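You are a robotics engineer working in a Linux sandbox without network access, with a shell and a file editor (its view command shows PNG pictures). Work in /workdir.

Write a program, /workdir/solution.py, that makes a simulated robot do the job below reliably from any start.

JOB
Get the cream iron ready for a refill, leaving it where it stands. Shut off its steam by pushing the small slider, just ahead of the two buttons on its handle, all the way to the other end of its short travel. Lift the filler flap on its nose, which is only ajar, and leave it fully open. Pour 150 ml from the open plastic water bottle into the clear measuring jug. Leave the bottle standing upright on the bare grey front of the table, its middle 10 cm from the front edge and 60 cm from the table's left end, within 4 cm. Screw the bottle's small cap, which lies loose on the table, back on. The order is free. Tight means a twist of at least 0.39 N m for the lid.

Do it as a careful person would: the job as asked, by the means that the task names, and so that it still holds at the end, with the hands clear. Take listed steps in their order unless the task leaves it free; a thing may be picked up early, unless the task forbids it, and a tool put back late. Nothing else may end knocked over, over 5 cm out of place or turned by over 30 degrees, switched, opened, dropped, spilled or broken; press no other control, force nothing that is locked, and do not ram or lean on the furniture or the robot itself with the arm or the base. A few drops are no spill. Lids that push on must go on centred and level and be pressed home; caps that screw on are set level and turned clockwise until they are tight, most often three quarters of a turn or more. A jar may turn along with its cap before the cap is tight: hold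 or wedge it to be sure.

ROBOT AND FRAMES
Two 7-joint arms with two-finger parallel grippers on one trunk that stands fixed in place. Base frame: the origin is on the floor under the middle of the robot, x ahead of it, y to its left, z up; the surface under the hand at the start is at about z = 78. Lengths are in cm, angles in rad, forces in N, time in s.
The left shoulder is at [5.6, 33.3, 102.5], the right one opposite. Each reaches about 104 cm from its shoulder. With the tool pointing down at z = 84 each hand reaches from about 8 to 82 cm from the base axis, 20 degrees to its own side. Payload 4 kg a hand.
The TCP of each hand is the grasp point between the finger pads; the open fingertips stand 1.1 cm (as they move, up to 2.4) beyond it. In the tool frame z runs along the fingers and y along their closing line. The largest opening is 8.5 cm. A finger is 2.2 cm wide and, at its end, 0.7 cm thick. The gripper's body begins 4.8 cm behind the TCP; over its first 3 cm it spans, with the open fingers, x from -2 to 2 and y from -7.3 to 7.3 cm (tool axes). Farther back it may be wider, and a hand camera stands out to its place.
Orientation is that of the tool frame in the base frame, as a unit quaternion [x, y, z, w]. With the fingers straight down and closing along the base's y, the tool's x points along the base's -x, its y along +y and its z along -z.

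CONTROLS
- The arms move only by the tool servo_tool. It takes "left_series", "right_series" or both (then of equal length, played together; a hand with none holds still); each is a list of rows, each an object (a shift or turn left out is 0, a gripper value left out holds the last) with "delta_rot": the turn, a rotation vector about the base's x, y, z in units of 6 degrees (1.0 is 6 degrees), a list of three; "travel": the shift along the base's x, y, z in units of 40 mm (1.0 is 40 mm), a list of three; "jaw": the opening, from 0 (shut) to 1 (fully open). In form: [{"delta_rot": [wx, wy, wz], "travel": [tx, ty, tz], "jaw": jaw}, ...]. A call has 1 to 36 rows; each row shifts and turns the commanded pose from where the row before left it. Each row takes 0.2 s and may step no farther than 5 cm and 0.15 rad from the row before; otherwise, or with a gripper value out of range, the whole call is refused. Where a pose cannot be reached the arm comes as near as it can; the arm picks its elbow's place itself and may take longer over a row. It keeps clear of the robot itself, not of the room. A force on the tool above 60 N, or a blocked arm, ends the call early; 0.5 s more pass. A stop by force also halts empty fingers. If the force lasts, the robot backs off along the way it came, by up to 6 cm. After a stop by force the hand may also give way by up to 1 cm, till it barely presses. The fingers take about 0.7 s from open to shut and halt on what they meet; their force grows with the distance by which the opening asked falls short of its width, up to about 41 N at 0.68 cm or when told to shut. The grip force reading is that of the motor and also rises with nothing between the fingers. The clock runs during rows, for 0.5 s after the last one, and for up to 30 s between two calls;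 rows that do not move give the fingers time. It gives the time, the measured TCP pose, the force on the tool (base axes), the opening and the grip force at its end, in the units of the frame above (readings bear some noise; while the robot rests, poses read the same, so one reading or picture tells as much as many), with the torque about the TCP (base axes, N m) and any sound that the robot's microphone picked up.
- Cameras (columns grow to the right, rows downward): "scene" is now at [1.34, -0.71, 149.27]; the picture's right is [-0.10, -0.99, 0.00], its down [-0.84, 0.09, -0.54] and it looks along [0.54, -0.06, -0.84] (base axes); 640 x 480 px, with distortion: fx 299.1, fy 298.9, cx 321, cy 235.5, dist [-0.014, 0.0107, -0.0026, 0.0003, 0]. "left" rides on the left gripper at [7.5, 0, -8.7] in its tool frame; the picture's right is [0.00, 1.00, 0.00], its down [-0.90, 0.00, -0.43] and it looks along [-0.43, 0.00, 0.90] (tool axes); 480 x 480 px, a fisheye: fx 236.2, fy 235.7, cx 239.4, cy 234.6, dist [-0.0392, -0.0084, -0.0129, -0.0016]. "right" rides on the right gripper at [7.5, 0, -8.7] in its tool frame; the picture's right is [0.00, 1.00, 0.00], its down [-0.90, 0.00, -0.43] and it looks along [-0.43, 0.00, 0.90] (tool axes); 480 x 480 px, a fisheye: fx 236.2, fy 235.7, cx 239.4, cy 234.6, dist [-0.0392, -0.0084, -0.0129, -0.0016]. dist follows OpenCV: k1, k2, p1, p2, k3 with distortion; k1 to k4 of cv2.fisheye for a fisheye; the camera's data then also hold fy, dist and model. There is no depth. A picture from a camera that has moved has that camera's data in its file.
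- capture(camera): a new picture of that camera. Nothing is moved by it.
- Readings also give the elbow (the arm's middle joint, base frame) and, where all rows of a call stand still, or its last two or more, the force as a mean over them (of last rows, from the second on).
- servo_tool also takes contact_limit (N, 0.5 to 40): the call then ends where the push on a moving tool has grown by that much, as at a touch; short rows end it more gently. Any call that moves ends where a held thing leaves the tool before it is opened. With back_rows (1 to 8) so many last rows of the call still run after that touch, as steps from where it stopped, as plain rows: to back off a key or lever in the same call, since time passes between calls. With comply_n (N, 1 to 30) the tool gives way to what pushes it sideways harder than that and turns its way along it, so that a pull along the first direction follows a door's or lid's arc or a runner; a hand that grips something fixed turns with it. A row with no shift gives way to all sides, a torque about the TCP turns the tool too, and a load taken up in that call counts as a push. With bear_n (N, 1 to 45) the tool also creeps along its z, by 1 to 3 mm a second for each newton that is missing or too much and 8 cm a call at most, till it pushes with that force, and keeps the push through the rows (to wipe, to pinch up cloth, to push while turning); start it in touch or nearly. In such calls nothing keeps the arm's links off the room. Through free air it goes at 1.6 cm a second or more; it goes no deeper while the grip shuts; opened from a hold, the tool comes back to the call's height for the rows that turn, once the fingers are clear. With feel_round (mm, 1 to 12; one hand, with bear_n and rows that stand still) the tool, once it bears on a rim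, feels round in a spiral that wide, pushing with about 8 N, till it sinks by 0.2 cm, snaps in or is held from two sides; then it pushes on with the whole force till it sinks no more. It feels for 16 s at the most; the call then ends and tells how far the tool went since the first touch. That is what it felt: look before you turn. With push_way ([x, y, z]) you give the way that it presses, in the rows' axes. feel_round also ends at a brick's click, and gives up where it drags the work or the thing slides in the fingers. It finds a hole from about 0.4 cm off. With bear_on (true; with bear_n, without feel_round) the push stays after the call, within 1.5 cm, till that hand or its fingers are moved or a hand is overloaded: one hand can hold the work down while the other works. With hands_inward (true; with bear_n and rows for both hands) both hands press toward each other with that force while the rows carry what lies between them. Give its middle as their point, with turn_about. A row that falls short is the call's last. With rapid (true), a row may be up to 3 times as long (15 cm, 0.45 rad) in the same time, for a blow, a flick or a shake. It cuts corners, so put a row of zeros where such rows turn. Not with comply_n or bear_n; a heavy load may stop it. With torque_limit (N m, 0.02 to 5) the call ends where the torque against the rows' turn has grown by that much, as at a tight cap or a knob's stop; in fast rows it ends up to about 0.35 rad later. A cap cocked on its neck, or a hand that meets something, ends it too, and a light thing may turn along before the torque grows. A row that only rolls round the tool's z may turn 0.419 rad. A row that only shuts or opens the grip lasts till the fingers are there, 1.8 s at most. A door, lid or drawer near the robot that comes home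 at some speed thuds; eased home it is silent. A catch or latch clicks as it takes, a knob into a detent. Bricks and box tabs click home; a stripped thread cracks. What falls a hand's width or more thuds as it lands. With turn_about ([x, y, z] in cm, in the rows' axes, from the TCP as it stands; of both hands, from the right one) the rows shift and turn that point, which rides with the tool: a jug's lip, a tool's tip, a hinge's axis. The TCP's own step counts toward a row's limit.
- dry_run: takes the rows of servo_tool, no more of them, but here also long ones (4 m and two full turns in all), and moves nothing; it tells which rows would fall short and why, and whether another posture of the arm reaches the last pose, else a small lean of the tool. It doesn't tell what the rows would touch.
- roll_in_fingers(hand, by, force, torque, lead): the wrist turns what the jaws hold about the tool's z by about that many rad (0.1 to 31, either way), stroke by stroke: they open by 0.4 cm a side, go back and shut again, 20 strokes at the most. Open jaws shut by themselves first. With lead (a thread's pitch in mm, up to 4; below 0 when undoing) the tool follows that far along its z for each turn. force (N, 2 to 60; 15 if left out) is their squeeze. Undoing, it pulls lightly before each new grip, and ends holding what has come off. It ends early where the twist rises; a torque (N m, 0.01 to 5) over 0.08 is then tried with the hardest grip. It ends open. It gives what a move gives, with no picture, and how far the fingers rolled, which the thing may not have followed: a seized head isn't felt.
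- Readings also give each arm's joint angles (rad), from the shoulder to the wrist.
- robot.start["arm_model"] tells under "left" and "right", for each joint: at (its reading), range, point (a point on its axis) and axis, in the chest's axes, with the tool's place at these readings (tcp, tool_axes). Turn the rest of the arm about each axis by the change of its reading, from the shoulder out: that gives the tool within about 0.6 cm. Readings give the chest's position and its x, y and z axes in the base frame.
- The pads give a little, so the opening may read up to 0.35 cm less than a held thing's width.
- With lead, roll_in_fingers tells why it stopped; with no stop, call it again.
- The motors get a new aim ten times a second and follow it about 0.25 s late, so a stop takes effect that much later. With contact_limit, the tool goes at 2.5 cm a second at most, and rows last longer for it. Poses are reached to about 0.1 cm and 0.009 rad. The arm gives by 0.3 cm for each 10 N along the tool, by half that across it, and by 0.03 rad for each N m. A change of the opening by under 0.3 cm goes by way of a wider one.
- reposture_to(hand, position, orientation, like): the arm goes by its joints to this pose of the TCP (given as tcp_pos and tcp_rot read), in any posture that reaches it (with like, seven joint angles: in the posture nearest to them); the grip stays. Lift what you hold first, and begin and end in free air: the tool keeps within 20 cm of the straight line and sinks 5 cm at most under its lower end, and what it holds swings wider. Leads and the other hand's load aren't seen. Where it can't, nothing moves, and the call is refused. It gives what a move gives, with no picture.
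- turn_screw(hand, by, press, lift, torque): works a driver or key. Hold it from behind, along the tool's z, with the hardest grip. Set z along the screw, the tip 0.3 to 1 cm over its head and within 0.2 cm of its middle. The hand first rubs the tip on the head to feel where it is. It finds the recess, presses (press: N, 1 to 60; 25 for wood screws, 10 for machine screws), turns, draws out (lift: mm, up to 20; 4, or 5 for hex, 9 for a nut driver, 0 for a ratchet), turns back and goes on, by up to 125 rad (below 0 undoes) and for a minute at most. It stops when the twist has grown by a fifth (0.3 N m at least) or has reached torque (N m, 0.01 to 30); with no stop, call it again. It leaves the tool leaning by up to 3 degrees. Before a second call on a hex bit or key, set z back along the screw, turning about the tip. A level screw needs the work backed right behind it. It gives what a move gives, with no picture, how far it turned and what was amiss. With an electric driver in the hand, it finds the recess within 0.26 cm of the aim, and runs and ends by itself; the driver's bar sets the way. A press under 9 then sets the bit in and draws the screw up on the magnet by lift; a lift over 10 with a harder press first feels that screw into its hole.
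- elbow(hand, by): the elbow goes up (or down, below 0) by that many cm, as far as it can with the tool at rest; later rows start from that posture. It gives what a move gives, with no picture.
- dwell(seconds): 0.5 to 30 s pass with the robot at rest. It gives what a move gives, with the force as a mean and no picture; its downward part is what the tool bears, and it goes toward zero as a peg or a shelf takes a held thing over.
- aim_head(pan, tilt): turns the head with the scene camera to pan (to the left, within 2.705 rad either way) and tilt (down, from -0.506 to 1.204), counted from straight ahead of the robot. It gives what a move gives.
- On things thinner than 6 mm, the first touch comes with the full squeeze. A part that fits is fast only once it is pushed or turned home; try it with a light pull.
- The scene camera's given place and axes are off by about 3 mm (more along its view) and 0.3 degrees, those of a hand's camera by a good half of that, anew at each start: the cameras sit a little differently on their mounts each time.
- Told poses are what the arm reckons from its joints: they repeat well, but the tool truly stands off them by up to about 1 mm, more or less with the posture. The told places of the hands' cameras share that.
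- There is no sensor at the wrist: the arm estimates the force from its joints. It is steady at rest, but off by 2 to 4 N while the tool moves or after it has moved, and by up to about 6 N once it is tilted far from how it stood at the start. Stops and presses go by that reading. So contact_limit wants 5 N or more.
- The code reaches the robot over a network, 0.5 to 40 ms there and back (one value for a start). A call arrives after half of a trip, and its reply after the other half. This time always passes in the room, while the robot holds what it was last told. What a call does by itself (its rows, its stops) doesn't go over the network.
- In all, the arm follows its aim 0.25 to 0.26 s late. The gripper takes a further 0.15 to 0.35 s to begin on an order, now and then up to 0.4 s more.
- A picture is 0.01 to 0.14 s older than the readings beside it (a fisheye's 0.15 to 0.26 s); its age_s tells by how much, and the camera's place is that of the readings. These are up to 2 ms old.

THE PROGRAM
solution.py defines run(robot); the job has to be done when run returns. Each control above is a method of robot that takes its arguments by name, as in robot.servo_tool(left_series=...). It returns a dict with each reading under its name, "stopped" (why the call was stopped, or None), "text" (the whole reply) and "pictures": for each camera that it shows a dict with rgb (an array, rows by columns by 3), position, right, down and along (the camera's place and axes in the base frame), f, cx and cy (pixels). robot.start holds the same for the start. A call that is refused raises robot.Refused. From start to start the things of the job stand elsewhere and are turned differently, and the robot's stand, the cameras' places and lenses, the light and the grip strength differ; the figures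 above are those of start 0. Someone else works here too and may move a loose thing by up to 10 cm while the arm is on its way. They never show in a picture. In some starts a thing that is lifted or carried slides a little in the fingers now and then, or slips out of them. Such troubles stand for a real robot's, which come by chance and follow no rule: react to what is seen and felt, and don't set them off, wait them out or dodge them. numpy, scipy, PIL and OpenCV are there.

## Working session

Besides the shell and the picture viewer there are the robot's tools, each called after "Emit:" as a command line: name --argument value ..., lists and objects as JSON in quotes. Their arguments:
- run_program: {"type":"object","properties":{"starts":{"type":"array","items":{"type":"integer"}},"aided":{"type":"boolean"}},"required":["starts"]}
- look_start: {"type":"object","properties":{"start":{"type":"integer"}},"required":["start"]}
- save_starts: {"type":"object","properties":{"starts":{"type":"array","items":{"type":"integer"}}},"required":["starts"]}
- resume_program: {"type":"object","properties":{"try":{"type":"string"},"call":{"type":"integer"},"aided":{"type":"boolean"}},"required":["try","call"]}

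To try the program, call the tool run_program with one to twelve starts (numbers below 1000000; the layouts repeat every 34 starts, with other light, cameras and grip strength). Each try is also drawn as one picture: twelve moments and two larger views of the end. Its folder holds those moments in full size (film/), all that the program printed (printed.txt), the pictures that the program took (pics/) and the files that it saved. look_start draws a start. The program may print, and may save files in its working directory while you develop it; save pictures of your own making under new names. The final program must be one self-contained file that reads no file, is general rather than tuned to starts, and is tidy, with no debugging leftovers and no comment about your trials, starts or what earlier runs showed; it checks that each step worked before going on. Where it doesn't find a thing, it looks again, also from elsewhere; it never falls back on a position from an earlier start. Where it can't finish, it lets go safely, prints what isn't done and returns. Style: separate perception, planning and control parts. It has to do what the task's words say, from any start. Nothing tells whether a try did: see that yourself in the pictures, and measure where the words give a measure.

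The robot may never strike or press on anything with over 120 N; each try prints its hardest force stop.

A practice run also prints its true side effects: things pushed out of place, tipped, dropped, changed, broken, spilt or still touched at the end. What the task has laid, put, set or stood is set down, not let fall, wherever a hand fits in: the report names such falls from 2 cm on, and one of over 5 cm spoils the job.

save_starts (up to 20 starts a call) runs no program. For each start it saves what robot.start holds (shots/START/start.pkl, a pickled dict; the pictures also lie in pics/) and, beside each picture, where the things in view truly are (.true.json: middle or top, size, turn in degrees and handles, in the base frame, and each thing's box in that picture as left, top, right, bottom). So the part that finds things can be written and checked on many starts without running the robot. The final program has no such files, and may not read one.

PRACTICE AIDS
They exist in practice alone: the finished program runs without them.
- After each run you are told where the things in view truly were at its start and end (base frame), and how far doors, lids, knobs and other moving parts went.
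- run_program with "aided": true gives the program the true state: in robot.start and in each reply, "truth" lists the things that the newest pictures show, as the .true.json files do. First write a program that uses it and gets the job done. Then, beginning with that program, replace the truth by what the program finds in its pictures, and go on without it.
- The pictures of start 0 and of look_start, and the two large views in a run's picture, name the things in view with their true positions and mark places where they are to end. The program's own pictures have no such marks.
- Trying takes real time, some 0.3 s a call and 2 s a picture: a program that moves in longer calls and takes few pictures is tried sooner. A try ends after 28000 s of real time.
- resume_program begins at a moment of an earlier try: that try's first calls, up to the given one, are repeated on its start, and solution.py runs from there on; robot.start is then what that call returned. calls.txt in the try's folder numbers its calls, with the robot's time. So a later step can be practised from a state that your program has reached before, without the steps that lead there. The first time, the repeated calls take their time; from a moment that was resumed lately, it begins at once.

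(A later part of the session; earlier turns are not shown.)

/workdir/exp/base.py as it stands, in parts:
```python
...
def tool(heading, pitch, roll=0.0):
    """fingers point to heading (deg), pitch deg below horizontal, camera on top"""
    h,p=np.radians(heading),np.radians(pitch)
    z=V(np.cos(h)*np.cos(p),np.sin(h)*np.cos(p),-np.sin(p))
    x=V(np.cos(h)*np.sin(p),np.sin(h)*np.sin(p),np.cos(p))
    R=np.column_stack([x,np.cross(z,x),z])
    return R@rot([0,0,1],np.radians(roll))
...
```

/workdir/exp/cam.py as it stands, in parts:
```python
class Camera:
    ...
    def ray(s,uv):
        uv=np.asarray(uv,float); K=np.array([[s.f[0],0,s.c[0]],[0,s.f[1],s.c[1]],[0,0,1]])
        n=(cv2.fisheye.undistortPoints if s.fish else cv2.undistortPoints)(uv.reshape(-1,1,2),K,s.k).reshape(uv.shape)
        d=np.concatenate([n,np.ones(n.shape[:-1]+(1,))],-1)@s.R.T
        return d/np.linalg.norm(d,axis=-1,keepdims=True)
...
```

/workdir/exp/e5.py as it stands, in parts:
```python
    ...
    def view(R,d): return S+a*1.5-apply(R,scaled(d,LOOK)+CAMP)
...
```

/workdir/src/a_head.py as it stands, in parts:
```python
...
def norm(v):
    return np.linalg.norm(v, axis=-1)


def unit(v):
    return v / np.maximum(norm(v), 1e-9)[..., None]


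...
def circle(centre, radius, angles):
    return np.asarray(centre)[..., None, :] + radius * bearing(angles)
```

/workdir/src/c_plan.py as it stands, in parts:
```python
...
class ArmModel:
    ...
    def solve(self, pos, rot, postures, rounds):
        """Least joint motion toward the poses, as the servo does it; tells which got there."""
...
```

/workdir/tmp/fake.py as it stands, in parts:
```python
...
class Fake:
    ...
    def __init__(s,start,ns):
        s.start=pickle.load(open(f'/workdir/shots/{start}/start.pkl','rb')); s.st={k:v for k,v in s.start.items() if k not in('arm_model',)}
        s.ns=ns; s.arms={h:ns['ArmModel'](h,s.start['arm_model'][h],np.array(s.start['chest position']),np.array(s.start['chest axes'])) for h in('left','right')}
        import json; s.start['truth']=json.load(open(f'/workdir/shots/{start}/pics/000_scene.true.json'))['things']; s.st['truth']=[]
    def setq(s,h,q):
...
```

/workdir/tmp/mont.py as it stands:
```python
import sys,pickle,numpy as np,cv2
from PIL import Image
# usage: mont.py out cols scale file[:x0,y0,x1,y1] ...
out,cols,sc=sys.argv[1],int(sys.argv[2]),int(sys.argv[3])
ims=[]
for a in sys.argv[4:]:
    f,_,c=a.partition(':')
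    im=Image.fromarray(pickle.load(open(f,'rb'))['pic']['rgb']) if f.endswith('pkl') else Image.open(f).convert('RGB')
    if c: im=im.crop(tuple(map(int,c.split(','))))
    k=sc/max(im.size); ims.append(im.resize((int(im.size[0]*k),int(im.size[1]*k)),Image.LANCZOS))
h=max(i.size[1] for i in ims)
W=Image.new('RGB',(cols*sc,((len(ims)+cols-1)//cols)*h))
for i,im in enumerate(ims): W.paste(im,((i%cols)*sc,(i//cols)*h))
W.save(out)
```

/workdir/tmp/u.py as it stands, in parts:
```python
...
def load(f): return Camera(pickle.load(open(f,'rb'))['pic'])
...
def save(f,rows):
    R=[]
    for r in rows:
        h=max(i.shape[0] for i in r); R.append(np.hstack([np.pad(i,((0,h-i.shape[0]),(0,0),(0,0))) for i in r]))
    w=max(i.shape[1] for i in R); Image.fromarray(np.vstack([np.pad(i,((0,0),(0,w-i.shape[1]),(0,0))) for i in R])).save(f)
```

View /workdir/tmp/a.png

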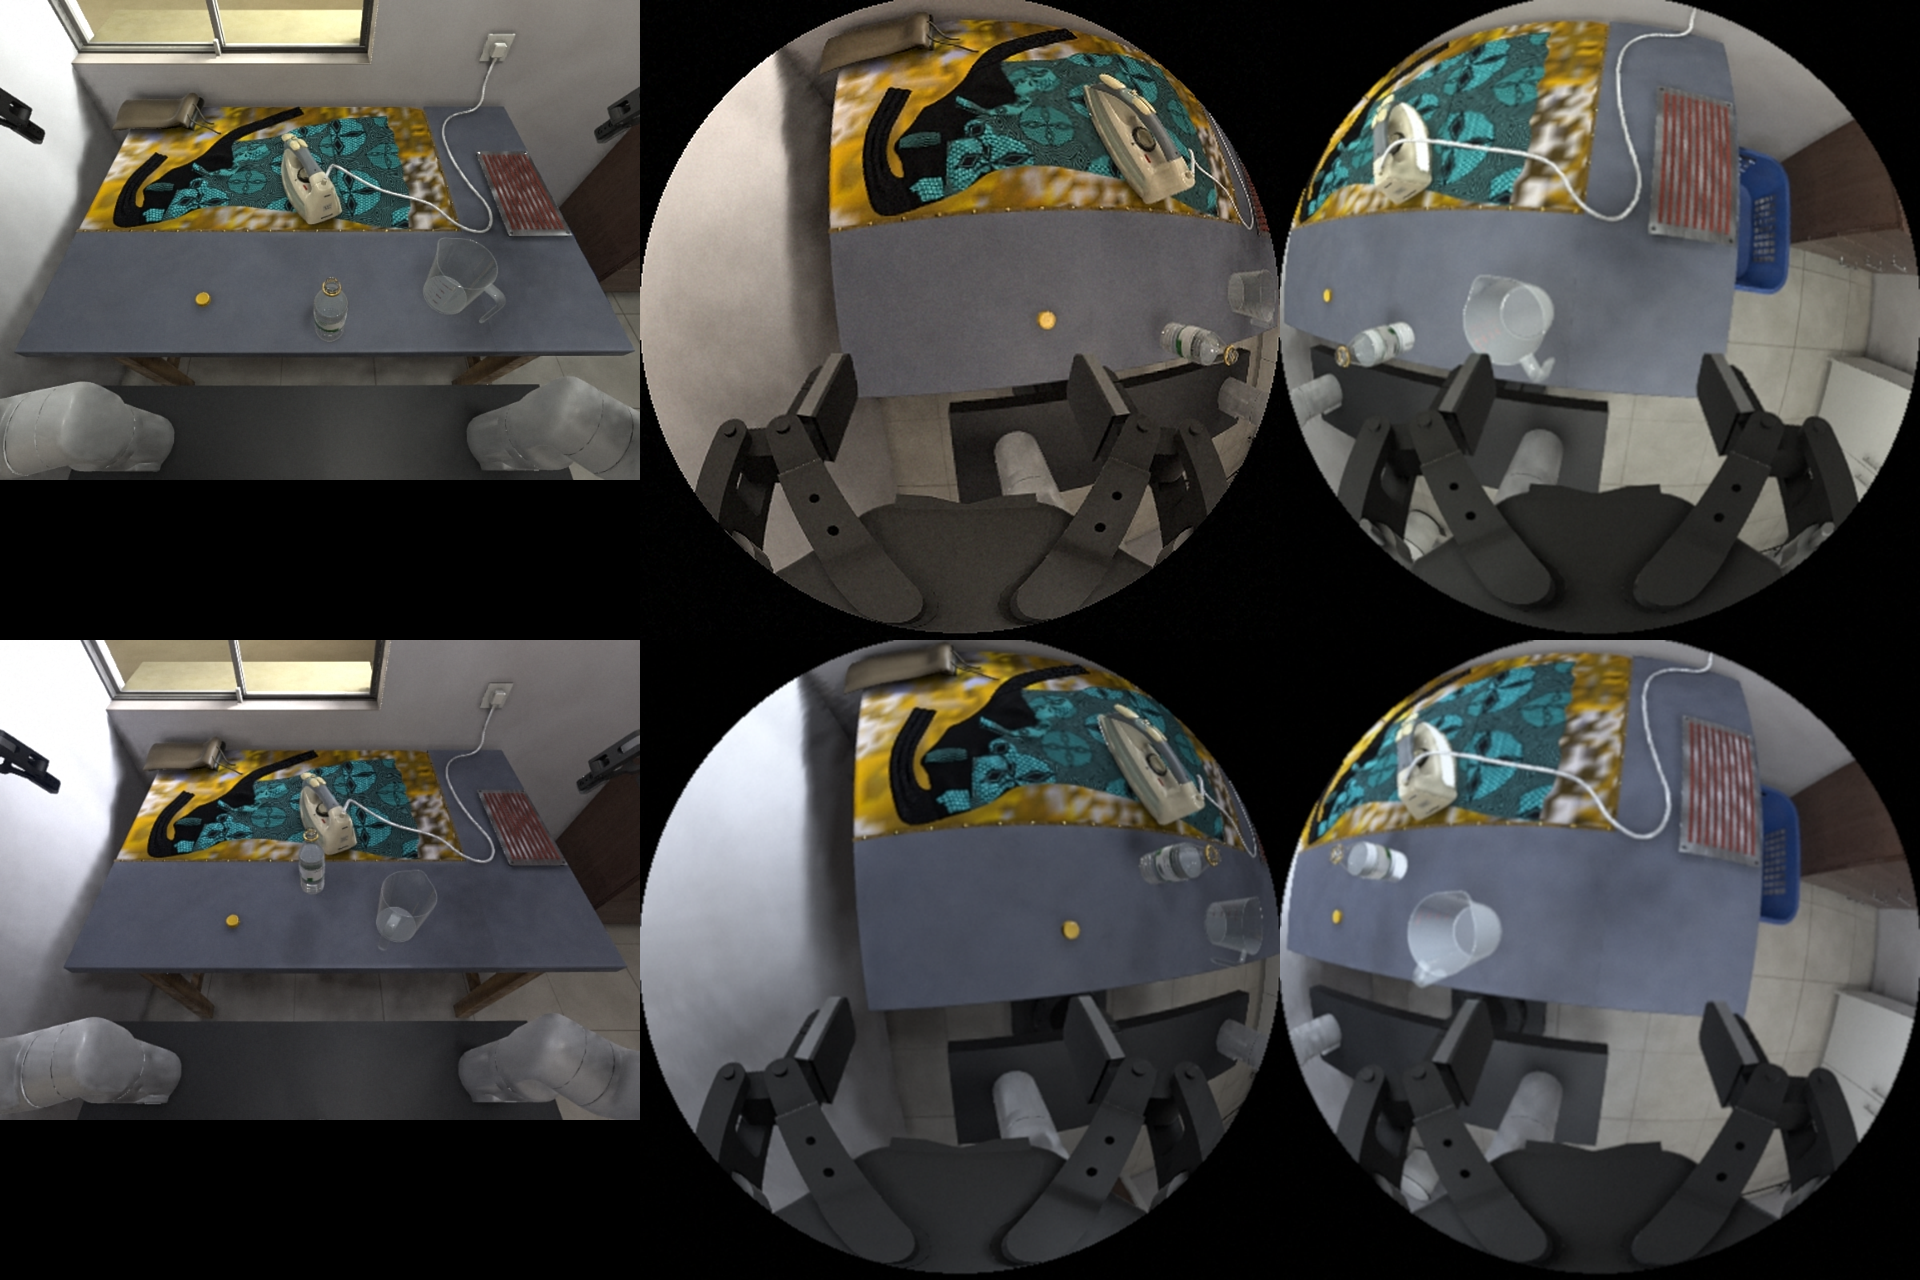

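View /workdir/tmp/b.png

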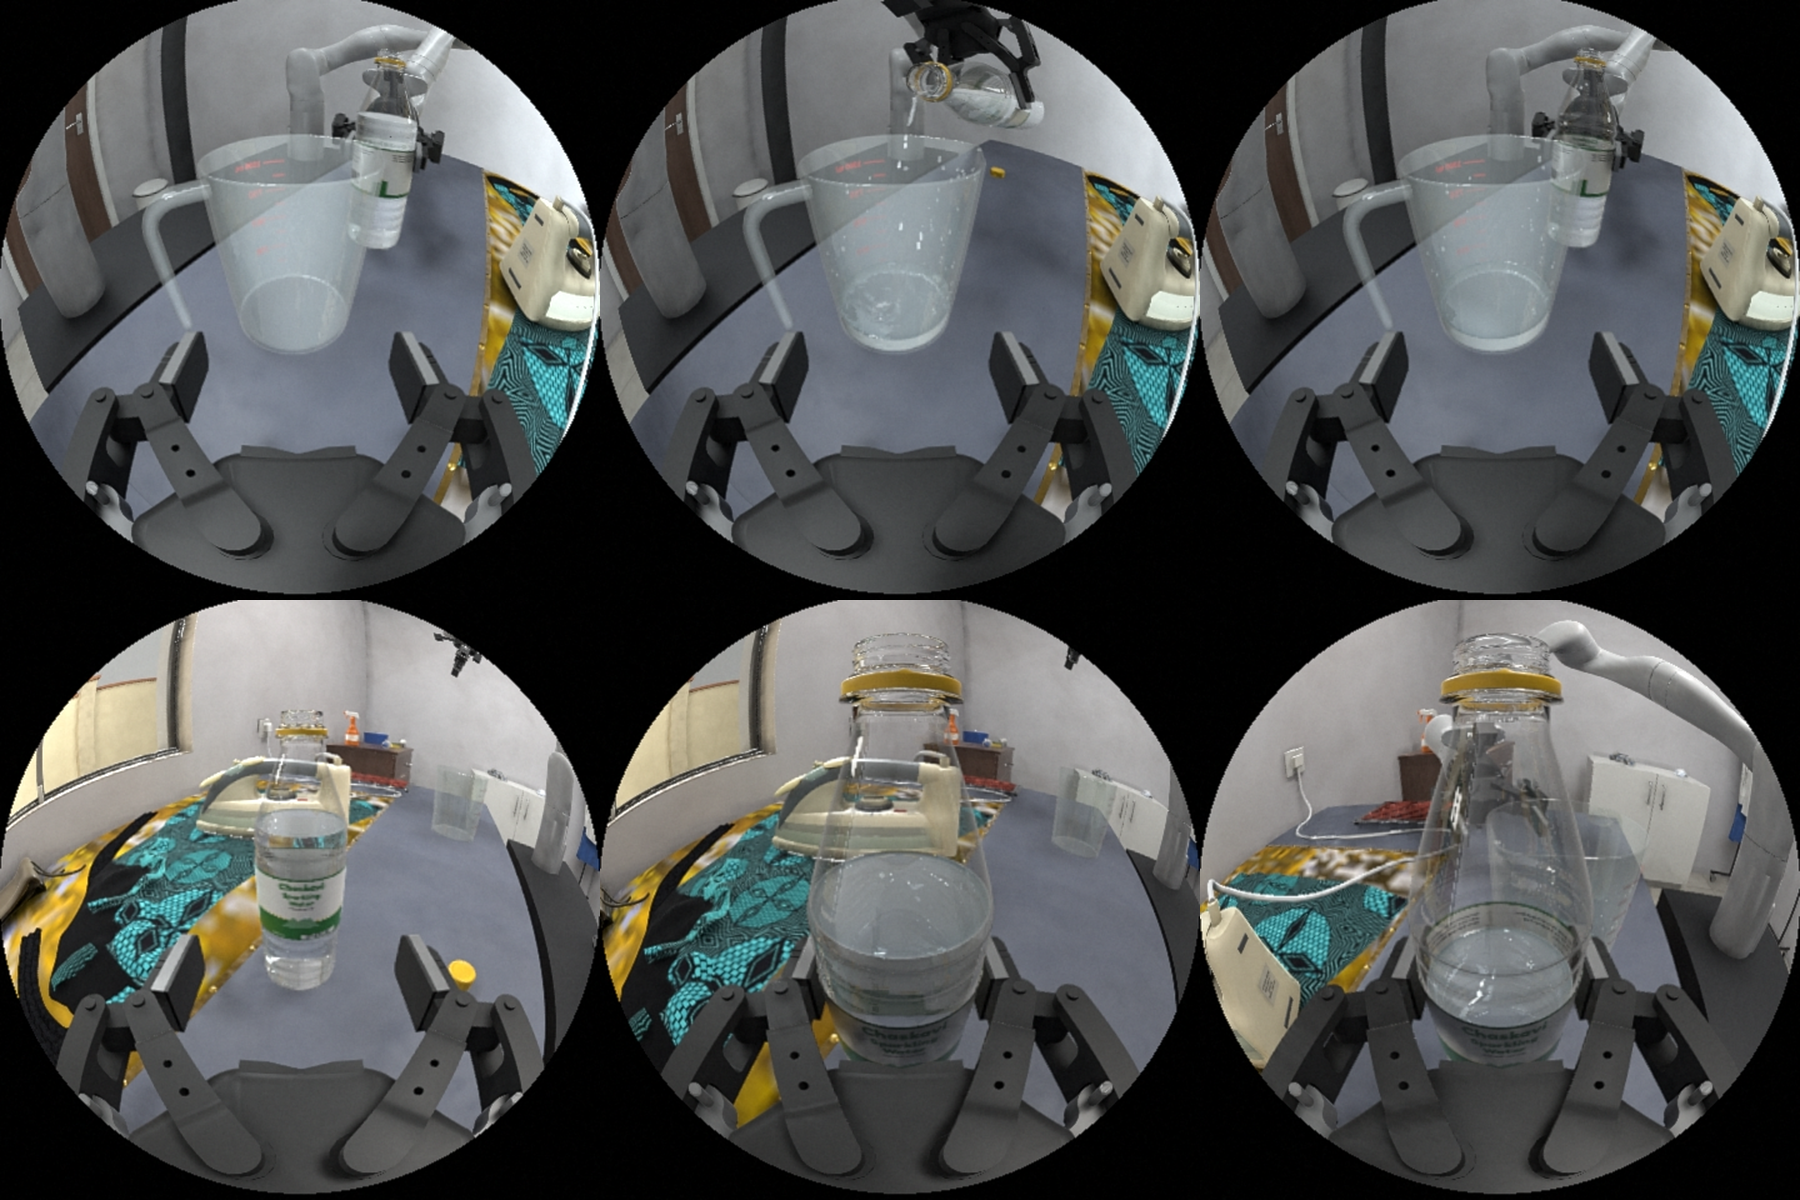

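```bash
cd /workdir && cat > tmp/dots.py <<'E'
exec(open('/workdir/tmp/u.py').read())
import glob
rows=[];res=[]
for s in range(40):
    st=pickle.load(open(f'shots/{s}/start.pkl','rb'))
    for h in('left','right'):
        p=st['pictures'][h]; R=Rot.from_quat(st[h+'_tcp_rot']).as_matrix()
        loc=(np.array(p['position'])-st[h+'_tcp_pos'])@R
        if s<3: print(s,h,loc,np.array(p['along'])@R,p['f'],p['cx'],p['cy'],p['dist'],p['rgb'].shape,st[h+'_grip_width'])
        res.append([p['f'],p['cx'],p['cy'],*p['dist'],*loc])
        if s<12: rows.append(np.clip(p['rgb'][330:430,95:385].astype(float)*2,0,255).astype(np.uint8))
res=np.array(res); print(res.mean(0),res.std(0))
save('tmp/a.png',[rows[i:i+4] for i in range(0,24,4)])
E
python3 tmp/dots.py
```

```text
0 left [ 7.56  0.13 -8.75] [-0.43  0.    0.9 ] 236.2 239.4 234.6 [-0.04 -0.01 -0.01 -0.  ] (480, 480, 3) 8.51
0 right [ 7.5  -0.   -8.85] [-0.43 -0.    0.9 ] 236.2 239.4 234.6 [-0.04 -0.01 -0.01 -0.  ] (480, 480, 3) 8.51
1 left [ 7.52 -0.09 -8.77] [-0.43  0.    0.9 ] 236.2 239.4 234.6 [-0.04 -0.01 -0.01 -0.  ] (480, 480, 3) 8.51
1 right [ 7.48  0.   -8.8 ] [-0.43  0.    0.9 ] 236.2 239.4 234.6 [-0.04 -0.01 -0.01 -0.  ] (480, 480, 3) 8.51
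2 left [ 7.54 -0.12 -8.78] [-0.43 -0.    0.9 ] 236.2 239.4 234.6 [-0.04 -0.01 -0.01 -0.  ] (480, 480, 3) 8.51
2 right [ 7.51 -0.01 -8.81] [-0.43  0.    0.9 ] 236.2 239.4 234.6 [-0.04 -0.01 -0.01 -0.  ] (480, 480, 3) 8.51
[236.2  239.4  234.6   -0.04  -0.01  -0.01  -0.     7.51  -0.01  -8.79] [0.   0.   0.   0.   0.   0.   0.   0.07 0.07 0.04]
```

View /workdir/tmp/a.png

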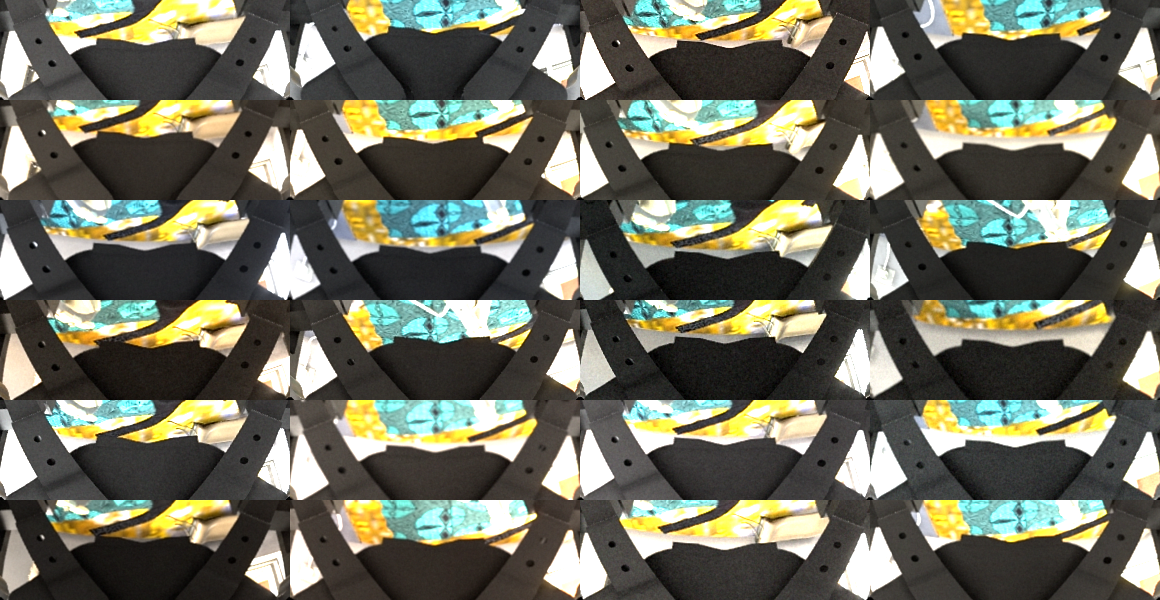

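```bash
cd /workdir && cat > tmp/dots2.py <<'E'
exec(open('/workdir/tmp/u.py').read())
from scipy import ndimage
G=np.array([[132,372],[145,395],[358,372],[345,395]])
def dots(rgb):
    g=np.log(rgb.astype(np.float32).mean(2)+6)
    d=np.abs(g-cv2.medianBlur(g,5)*0-ndimage.median_filter(g,15)); d=np.minimum(d,0.35)
    b=cv2.GaussianBlur(d,(0,0),2.2)-cv2.GaussianBlur(d,(0,0),5)
    out=[]
    for k in(0,2):
        best=None
        sc=sum(b[G[k+j,1]-14:G[k+j,1]+15,G[k+j,0]-14:G[k+j,0]+15] for j in(0,1))
        o=np.array(np.unravel_index(sc.argmax(),sc.shape))[::-1]-14
        for j in(0,1):
            c=G[k+j]+o; w=b[c[1]-3:c[1]+4,c[0]-3:c[0]+4]; c=c+np.array(np.unravel_index(w.argmax(),w.shape))[::-1]-3
            w=np.maximum(b[c[1]-3:c[1]+4,c[0]-3:c[0]+4],0)**2
            out.append(c+np.array(ndimage.center_of_mass(w))[::-1]-3)
    return np.array(out)
P=[];C=[];UV=[]
for s in range(40):
    st=pickle.load(open(f'shots/{s}/start.pkl','rb'))
    for h in('left','right'):
        p=st['pictures'][h]; R=Rot.from_quat(st[h+'_tcp_rot']).as_matrix(); c=Camera(p)
        uv=dots(c.rgb); d=c.ray(uv)@R; o=(c.pos-st[h+'_tcp_pos'])@R
        P.append(o+d*((1.9-o[0])/d[:,0])[:,None]); C.append(o); UV.append(uv)
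P=np.array(P); C=np.array(C); UV=np.array(UV)
print(np.median(P,0),P.mean(0),P.std(0)); print(UV.mean(0),UV.std(0))
M=P.mean(0); M=(M+M[[2,3,0,1]]*[1,-1,1])/2; print(M.round(3).tolist())
O=[]
for p,o in zip(P,C):
    d=unit_=(p-o)/np.linalg.norm(p-o,axis=1)[:,None]
    A=np.eye(3)-d[:,:,None]*d[:,None,:]
    t=np.linalg.solve(A.sum(0),np.einsum('nij,nj->i',A,M)); r=np.einsum('nij,nj->ni',A,M-t)
    O.append([*(t-o),np.abs(r).max(),*t])
O=np.array(O); np.set_printoptions(precision=3); print(O[:10]); print(O.mean(0),O.std(0),np.sort(O[:,3])[-8:])
print([round(np.corrcoef(O[:,4+i],C[:,i])[0,1],2) for i in range(3)])
E
python3 tmp/dots2.py
```

```text
[[ 1.9  -3.01 -5.87]
 [ 1.9  -2.44 -6.53]
 [ 1.9   3.   -5.89]
 [ 1.9   2.42 -6.56]] [[ 1.9  -3.03 -5.85]
 [ 1.9  -2.46 -6.52]
 [ 1.9   3.02 -5.87]
 [ 1.9   2.44 -6.54]] [[0.   0.14 0.19]
 [0.   0.13 0.19]
 [0.   0.18 0.2 ]
 [0.   0.16 0.19]]
[[130.37 371.4 ]
 [143.45 394.15]
 [348.65 371.92]
 [335.35 394.83]] [[4.45 4.36]
 [4.49 4.93]
 [5.46 4.79]
 [5.23 4.96]]
[[1.9, -3.024, -5.857], [1.9, -2.451, -6.527], [1.9, 3.024, -5.857], [1.9, 2.451, -6.527]]
[[ 0.065 -0.177 -0.154  0.014  7.621 -0.045 -8.903]
 [-0.557 -0.398  0.378  0.583  6.945 -0.401 -8.467]
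 [-0.244 -0.043  0.15   0.012  7.279 -0.136 -8.616]
 [ 0.084  0.116 -0.276  0.002  7.566  0.116 -9.081]
 [ 0.152  0.123 -0.463  0.017  7.692  0.003 -9.243]
 [ 0.019  0.066 -0.12   0.012  7.531  0.053 -8.925]
 [-0.043  0.236  0.164  0.007  7.407  0.126 -8.596]
 [ 0.075  0.073  0.14   0.005  7.568  0.068 -8.695]
 [-0.104 -0.125  0.148  0.019  7.406 -0.01  -8.612]
 [ 0.044  0.164  0.224  0.01   7.579  0.154 -8.607]]
[ 0.002  0.008 -0.002  0.022  7.515  0.002 -8.796] [0.186 0.124 0.202 0.069 0.18  0.108 0.2  ] [0.021 0.026 0.038 0.048 0.058 0.084 0.243 0.583]
[np.float64(0.1), np.float64(0.07), np.float64(0.03)]
```

```bash
cd /workdir && python3 tmp/mont.py tmp/a.png 4 480 runs/008_start1/i0.pkl runs/008_start1/i1.pkl runs/008_start1/i2.pkl runs/008_start1/i6.pkl runs/008_start4/i1.pkl:140,130,340,330 runs/008_start4/i3.pkl:140,130,340,330 runs/008_start4/i6.pkl:140,130,340,330 runs/008_start4/i5.pkl:140,170,340,370 runs/008_start4/f0.pkl runs/008_start4/f20.pkl runs/008_start4/f21.pkl:140,130,340,330 runs/004_start3/j0.pkl
```

```text
(no output)
```

View /workdir/tmp/a.png

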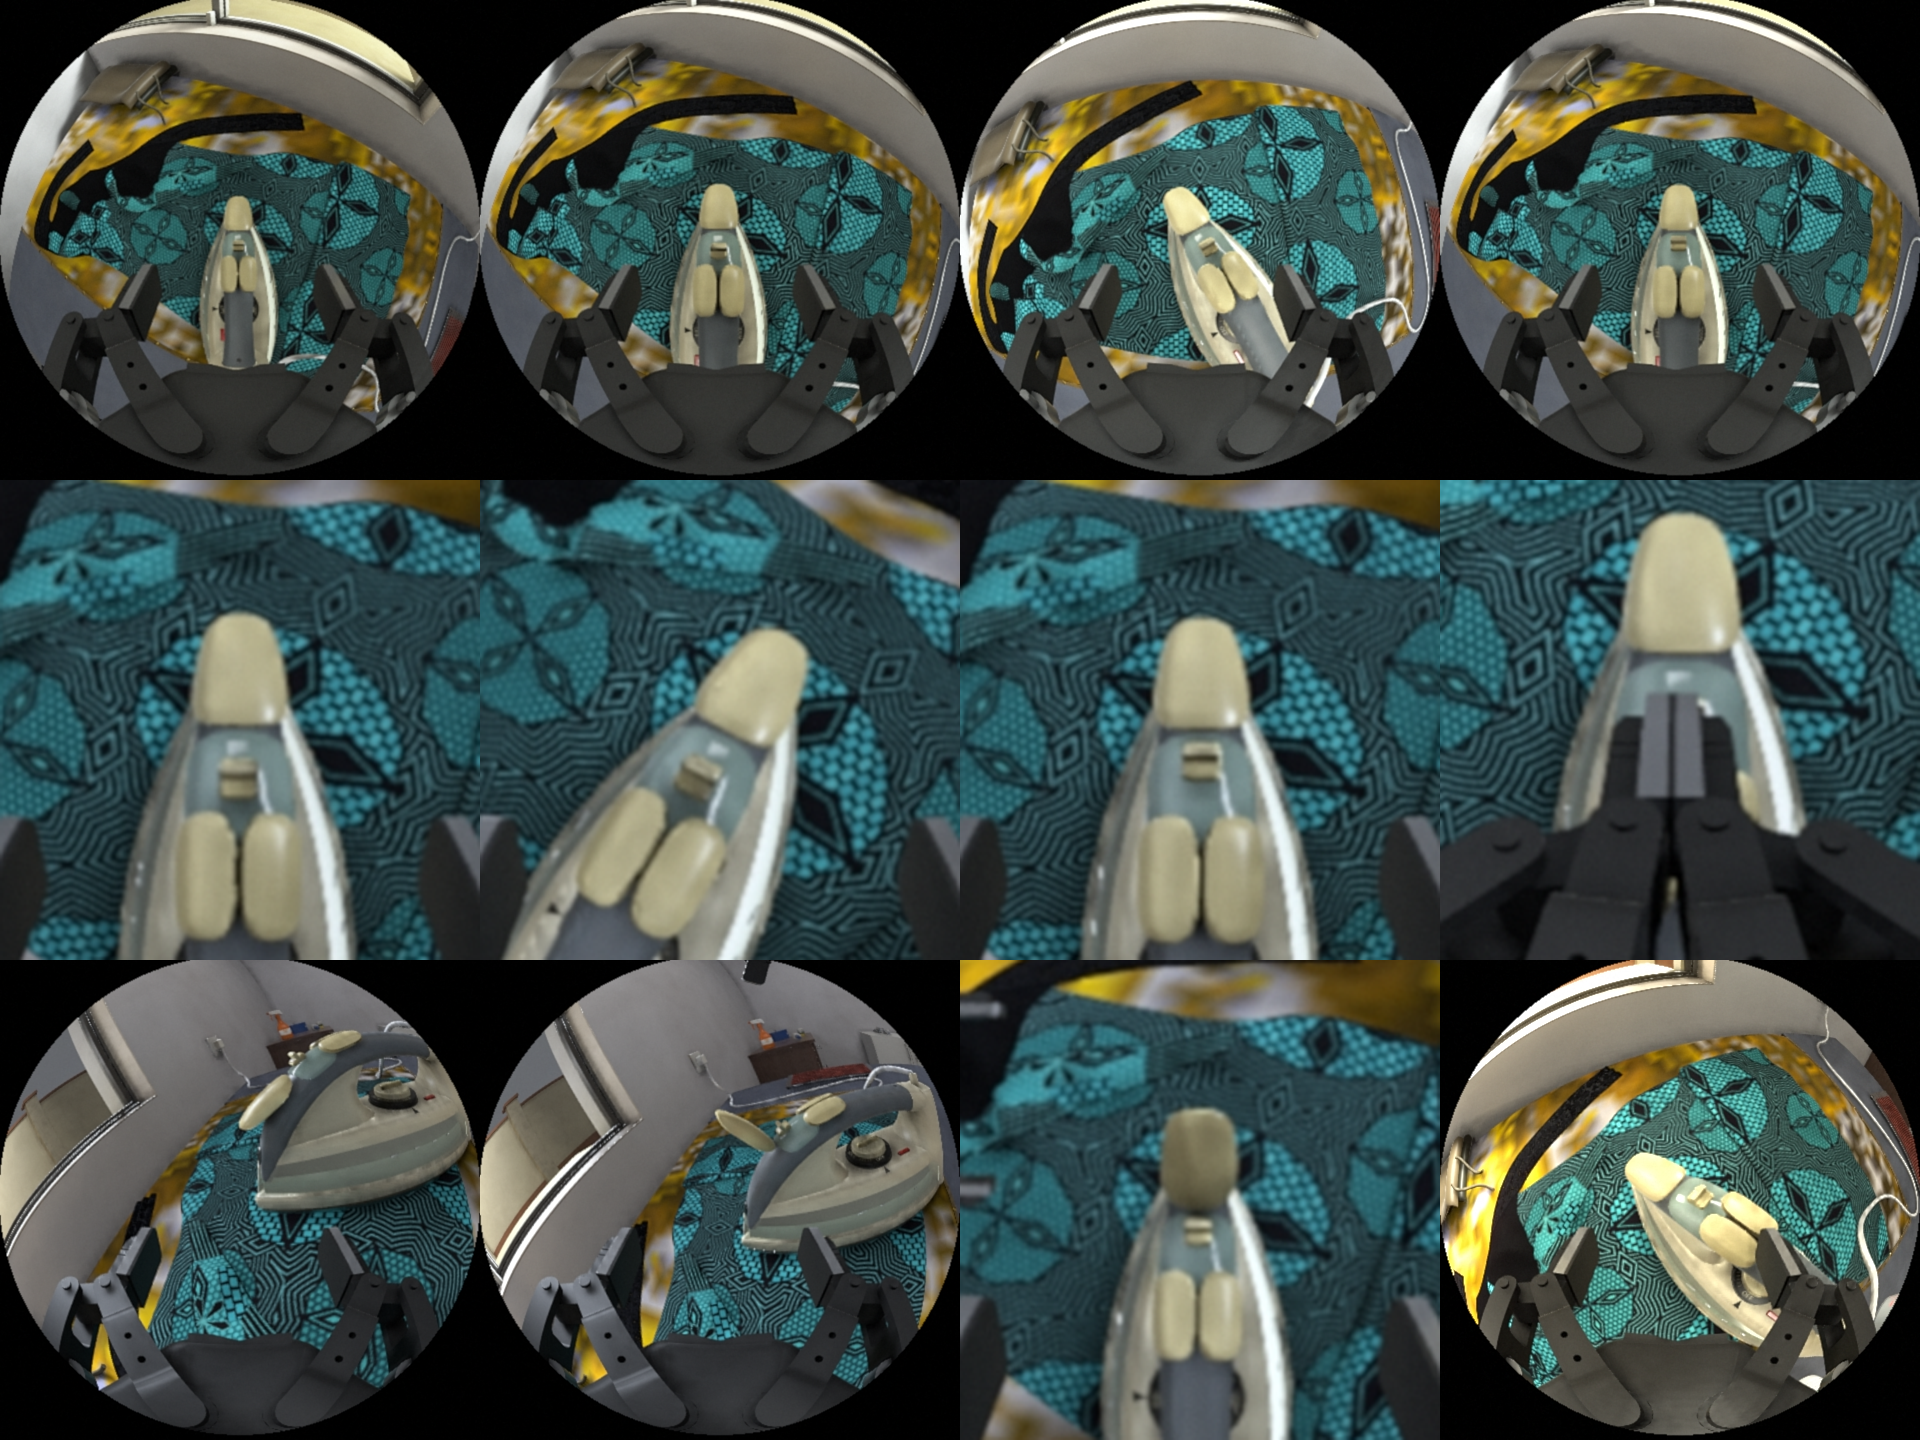

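```bash
cd /workdir && cat > src/b_perception.py <<'E'

# ======================================================================================
# Perception: outlines of known things are fitted to the pictures
# ======================================================================================

class View:
    """One picture, its camera, and the maps that outlines are matched against."""

    def __init__(self, picture, shift=0.0):
        self.rgb = np.asarray(picture["rgb"], np.float32)
        self.pos = np.array(picture["position"]) + shift
        self.axes = Rotation.from_matrix(np.column_stack([picture[k] for k in ("right", "down", "along")])).as_matrix()
        self.focal = np.array([picture["f"], picture.get("fy", picture["f"])])
        self.centre = np.array([picture["cx"], picture["cy"]])
        self.dist = np.array(picture.get("dist", np.zeros(5)), float)
        self.fisheye = picture.get("model") == "fisheye"
        self.cache = {}

    def project(self, points):
        x, y, z = np.moveaxis(((points - self.pos) @ self.axes).astype(np.float32), -1, 0)
        k = self.dist.astype(np.float32)
        if self.fisheye:
            off = np.hypot(x, y) + 1e-9
            angle = np.minimum(np.arctan2(off, z), 1.25)
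            square = angle * angle
            gain = angle * (1 + square * (k[0] + square * (k[1] + square * (k[2] + square * k[3])))) / off
            x, y = x * gain, y * gain
        else:
            x, y = (np.clip(v / np.maximum(z, 1e-3), -2, 2) for v in (x, y))
            square = x * x + y * y
            gain = 1 + square * (k[0] + square * (k[1] + square * k[4]))
            x, y = (x * gain + 2 * k[2] * x * y + k[3] * (square + 2 * x * x),
                    y * gain + 2 * k[3] * x * y + k[2] * (square + 2 * y * y))
        return np.stack([x, y], axis=-1) * self.focal.astype(np.float32) + self.centre.astype(np.float32)

    def shows(self, points):
        """Which of the points fall within the picture."""
        pixels = self.project(points)
        if self.fisheye:
            return norm(pixels - self.centre) < 0.95 * self.focal[0]
        return ((pixels > 3) & (pixels < np.array(self.rgb.shape[1::-1]) - 4)).all(axis=-1)

    @staticmethod
    def pick(image, pixels):
        """The image's values at the pixels, zero outside."""
        count = pixels.size // 2
        grid = np.resize(pixels, (count // 1024 + 1, 1024, 2)).astype(np.float32)
        values = cv2.remap(image, grid, None, cv2.INTER_LINEAR)
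        return values.reshape((-1,) + image.shape[2:])[:count].reshape(pixels.shape[:-1] + image.shape[2:])

    def map(self, name, blur):
        if (name, blur) not in self.cache:
            self.cache[name, blur] = MAPS[name](self.rgb, blur)
        return self.cache[name, blur]

    def sample(self, name, blur, points):
        return self.pick(self.map(name, blur), self.project(points))

    def slope(self, name, blur, most):
        """A map's gradient, with steps of more than `most` counting no more than that."""
        if (name, blur, most) not in self.cache:
            step = gradient(self.map(name, blur)) * 2.5 * np.hypot(blur, 0.7)
            self.cache[name, blur, most] = step / np.hypot(norm(step), most)[..., None]
        return self.cache[name, blur, most]

    def trace(self, outline):
        """Pixels and directions in the picture of the pieces of an outline."""
        ends = self.project(outline)
        return ends.mean(axis=-2), unit(ends[..., 1, :] - ends[..., 0, :])

    def lines(self, outline, blur):
        """For each piece, from -1 to 1: how well an edge or line of the picture runs along it."""
        pixels, way = self.trace(outline)
        grain = self.pick(self.map("grain", blur), pixels)
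        return grain[..., 0] * (way[..., 1] ** 2 - way[..., 0] ** 2) - grain[..., 1] * 2 * way[..., 0] * way[..., 1]

    def border(self, name, outline, blur, most):
        """For each piece, from -1 to 1: how much a map rises toward its left, as the camera sees it."""
        pixels, way = self.trace(outline)
        slope = self.pick(self.slope(name, blur, most), pixels)
        return slope[..., 0] * way[..., 1] - slope[..., 1] * way[..., 0]


def smooth(image, blur):
    return cv2.GaussianBlur(image, (0, 0), blur)


def gradient(image):
    return np.stack([cv2.Sobel(image, -1, 1, 0), cv2.Sobel(image, -1, 0, 1)], axis=-1) / 8


def brightness(rgb, blur):
    return np.log(smooth(rgb.mean(axis=2), blur) + 8)


def yellowness(rgb, blur):
    red, green, blue = cv2.split(smooth(rgb, 0.6))
    return smooth((np.minimum(red, green * 1.2) - blue) / (np.maximum(red, green) + 25), blur)


def creaminess(rgb, blur):
    """Near 1 on pale, slightly yellow paint."""
    red, green, blue = cv2.split(smooth(rgb, 0.7))
    tint = (red - blue) / (red + 15)
    cream = np.clip((tint + 0.02) / 0.08, 0, 1) * np.clip((0.55 - tint) / 0.12, 0, 1)
    return smooth(cream * np.clip((red - 50) / 30, 0, 1) * np.clip((green / (red + 1) - 0.78) / 0.07, 0, 1), blur)


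def grain(rgb, blur):
    """The direction across edges and lines as a doubled angle, with a length of up to 1."""
    dx, dy = np.moveaxis(gradient(np.log(smooth(rgb, 0.7) + 12)), -1, 0)
    xx, yy, xy = (smooth(v.mean(axis=2), blur) for v in (dx * dx, dy * dy, dx * dy))
    floor = 3 * np.quantile((xx + yy)[rgb.max(axis=2) > 25], 0.25) + 2e-5
    return np.stack([xx - yy, 2 * xy], axis=-1) / (xx + yy + floor)[..., None]


def spots(rgb, blur):
    """High on small round marks, dark or bright."""
    grey = smooth(rgb.mean(axis=2), 0.7)
    around = cv2.medianBlur(np.clip(grey * 2, 0, 255).astype(np.uint8), 15).astype(np.float32) / 2
    odd = np.minimum(np.abs(np.log((grey + 6) / (around + 6))), 0.35)
    return smooth(odd, blur) - smooth(odd, 2.3 * blur)


MAPS = {"bright": brightness, "yellow": yellowness, "cream": creaminess, "grain": grain, "spots": spots}


def peak(score, centre, spans, steps):
    """The best point, and its score, of a grid that reaches `spans` from `centre`."""
    axes = [c + step * np.arange(-round(span / step), round(span / step) + 1) for c, span, step in zip(centre, spans, steps)]
    grid = np.stack(np.meshgrid(*axes, indexing="ij"), axis=-1).reshape(-1, len(axes))
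    scores = np.concatenate([score(part) for part in np.array_split(grid, len(grid) // 1500 + 1)])
    return grid[np.argmax(scores)], float(scores.max())


def polish(score, centre, steps, rounds=4):
    """Climbs to the nearest peak with ever smaller steps."""
    steps = np.array(steps, float)
    for _ in range(rounds):
        for _ in range(6):
            last = np.array(centre)
            centre, best = peak(score, centre, steps, np.where(steps > 0, steps, 1))
            if np.allclose(centre, last):
                break
        steps /= 2
    return centre, best


def pieces(points):
    """The pieces of a line through the points, as pairs of ends."""
    return np.stack([points[..., :-1, :], points[..., 1:, :]], axis=-2)


def joined(*outlines):
    return np.concatenate(outlines, axis=-3)


# -------------------------------------------------------------------------- hand cameras

# The holes in the links of the fully open fingers, in the tool frame.
FINGER_HOLES = np.array([(1.9, side * y, z) for side in (-1, 1) for y, z in ((3.024, -5.857), (2.451, -6.527))])


def mount_error(view, tcp, tool):
    """How far, in tool axes, a hand's camera sits from its told place; the fingers must be open."""
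    def score(errors):
        return view.sample("spots", 2.2, tcp + (FINGER_HOLES - errors[:, None]) @ tool.T).mean(axis=1)
    error, best = polish(score, peak(score, np.zeros(3), [0.66] * 3, [0.06] * 3)[0], [0.03] * 3, 2)
    return error if best > 0.025 else None
E
cat > tmp/p.py <<'E'
import pickle,sys,types,time,json,glob,os
from PIL import Image
m=types.ModuleType('sol'); sys.modules['sol']=m
exec(compile(''.join(open('/workdir/src/'+f).read() for f in sorted(os.listdir('/workdir/src')) if f.endswith('.py')),'all.py','exec'),m.__dict__)
globals().update({k:v for k,v in m.__dict__.items() if not k.startswith('__')})
np.set_printoptions(precision=2,suppress=True,linewidth=170)
def raw(f): return pickle.load(open(f,'rb'))
def pose(st,h): return np.array(st[h+'_tcp_pos']),Rotation.from_quat(st[h+'_tcp_rot']).as_matrix()
_mount={}
def mount(start,h):
    if (start,h) not in _mount:
        st=raw(f'/workdir/shots/{start}/start.pkl'); _mount[start,h]=mount_error(View(st['pictures'][h]),*pose(st,h))
    return _mount[start,h]
def load(f,cal=True):
    d=raw(f); p=d['pic']; sh=0
    if p.get('model')=='fisheye' and cal:
        h=min(HANDS,key=lambda h:norm(np.array(d['st'][h+'_tcp_pos'])-p['position']))
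        e=d.get('mount',{}).get(h)
        if e is None: e=mount(int(f.split('start')[1].split('/')[0]),h)
        sh=pose(d['st'],h)[1]@e
    v=View(p,sh); v.st=d['st']; return v
def rect(cam,o,a,b,ra,rb,k,grid=1,lab=1,img=None):
    s=np.arange(ra[0],ra[1],1/k); t=np.arange(rb[1],rb[0],-1/k)
    uv=cam.project(o+s[None,:,None]*a+t[:,None,None]*b)
    im=np.clip(cv2.remap(cam.rgb if img is None else img,uv,None,cv2.INTER_CUBIC),0,255).astype(np.uint8); ov=im.copy()
    if grid:
        for g in np.arange(np.ceil(ra[0]/grid)*grid,ra[1],grid):
            x=int(round((g-ra[0])*k)); cv2.line(ov,(x,0),(x,len(t)),(255,0,0),1)
        for g in np.arange(np.ceil(rb[0]/grid)*grid,rb[1],grid):
            y=int(round((rb[1]-g)*k)); cv2.line(ov,(0,y),(len(s),y),(255,0,0),1)
        im=cv2.addWeighted(im,0.75,ov,0.25,0)
        for g in np.arange(np.ceil(ra[0]/grid/lab)*grid*lab,ra[1],grid*lab): cv2.putText(im,f'{g:g}',(int((g-ra[0])*k)+1,12),0,0.4,(255,255,0),1)
        for g in np.arange(np.ceil(rb[0]/grid/lab)*grid*lab,rb[1],grid*lab): cv2.putText(im,f'{g:g}',(1,int((rb[1]-g)*k)-2),0,0.4,(255,255,0),1)
    return im
def crop(v,centre,half,k,outlines=(),pts=None,img=None):
    c=np.round(v.project(centre)).astype(int); src=np.clip(v.rgb if img is None else img,0,255).astype(np.uint8)
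    if src.ndim==2: src=np.dstack([src]*3)
    M=np.array([[k,0,k*(half-c[0])],[0,k,k*(half-c[1])]],float); im=cv2.warpAffine(src,M,(int(2*half*k),)*2,flags=cv2.INTER_CUBIC)
    for o in outlines:
        for a,b in (v.project(o.reshape(-1,2,3))-c+half)*k: cv2.circle(im,tuple(np.round((a+b)/2).astype(int).tolist()),1,(255,0,0),-1)
    if pts is not None:
        for a in (v.project(pts.reshape(-1,3))-c+half)*k: cv2.circle(im,tuple(np.round(a).astype(int).tolist()),1,(0,255,0),-1)
    return im
def save(f,rows):
    R=[]
    for r in rows:
        h=max(i.shape[0] for i in r); R.append(np.hstack([np.pad(i,((0,h-i.shape[0]),(0,0),(0,0))) for i in r]))
    w=max(i.shape[1] for i in R); Image.fromarray(np.vstack([np.pad(i,((0,0),(0,w-i.shape[1]),(0,0))) for i in R])).save(f)
def things(start): return {t['name']:t for t in json.load(open(f'/workdir/shots/{start}/pics/000_scene.true.json'))['things']}
E
cat > tmp/t1.py <<'E'
exec(open('/workdir/tmp/p.py').read())
t=time.time(); E=[]
for s in range(40):
    st=raw(f'shots/{s}/start.pkl')
    for h in HANDS:
        v=View(st['pictures'][h]); tcp,tool=pose(st,h); e=mount_error(v,tcp,tool)
        sc=v.sample('spots',2.2,tcp+(FINGER_HOLES-(0 if e is None else e))@tool.T); E.append([*(e if e is not None else [9]*3),sc.mean(),sc.min()])
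E=np.array(E); np.set_printoptions(precision=3); print(E[:6],E.mean(0),E.std(0),E.min(0),E.max(0),(time.time()-t)/80)
for r,s in(('008_start1',1),('008_start4',4)):
    for f,h in(('pl','left'),('pr','right'),('i1','right'),('h0','left')):
        v=load(f'runs/{r}/{f}.pkl',False); print(r,f,mount_error(v,*pose(v.st,h)),mount(s,h))
for s in range(40):
    for c in('scene','left','right'):
        for t in json.load(open(f'shots/{s}/pics/000_{c}.true.json'))['things']:
            if 'slider' in t['name']: print(s,t['now'],end='; ')
E
python3 tmp/t1.py
```

```text
[[ 0.045 -0.18  -0.135  0.167  0.164]
 [ 0.375  0.045 -0.72   0.158  0.144]
 [-0.255 -0.045  0.165  0.162  0.153]
 [ 0.075  0.12  -0.27   0.171  0.167]
 [ 0.15   0.12  -0.45   0.167  0.15 ]
 [ 0.     0.06  -0.105  0.169  0.161]] [ 0.041  0.032 -0.031  0.162  0.149] [0.149 0.12  0.212 0.008 0.019] [-0.345 -0.24  -0.72   0.135  0.068] [0.405 0.345 0.48  0.173 0.171] 0.030959752202033997
008_start1 pl [-0.24 -0.24  0.15] [-0.255 -0.045  0.165]
008_start1 pr [ 0.03   0.135 -0.285] [ 0.075  0.12  -0.27 ]
008_start1 i1 [ 0.03  0.09 -0.3 ] [ 0.075  0.12  -0.27 ]
008_start1 h0 [-0.285 -0.06   0.03 ] [-0.255 -0.045  0.165]
008_start4 pl [-0.09   0.105  0.15 ] [-0.12  -0.12   0.165]
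008_start4 pr [0.075 0.135 0.195] [0.045 0.165 0.225]
008_start4 i1 [0.045 0.135 0.24 ] [0.045 0.165 0.225]
008_start4 h0 [-0.135  0.03   0.255] [-0.12  -0.12   0.165]
1 0.8; 1 0.8; 1 0.8; 3 0.8; 3 0.8; 3 0.8; 25 0.8; 25 0.8; 25 0.8; 26 0.8; 26 0.8; 26 0.8; 28 0.8; 28 0.8; 28 0.8; 
```

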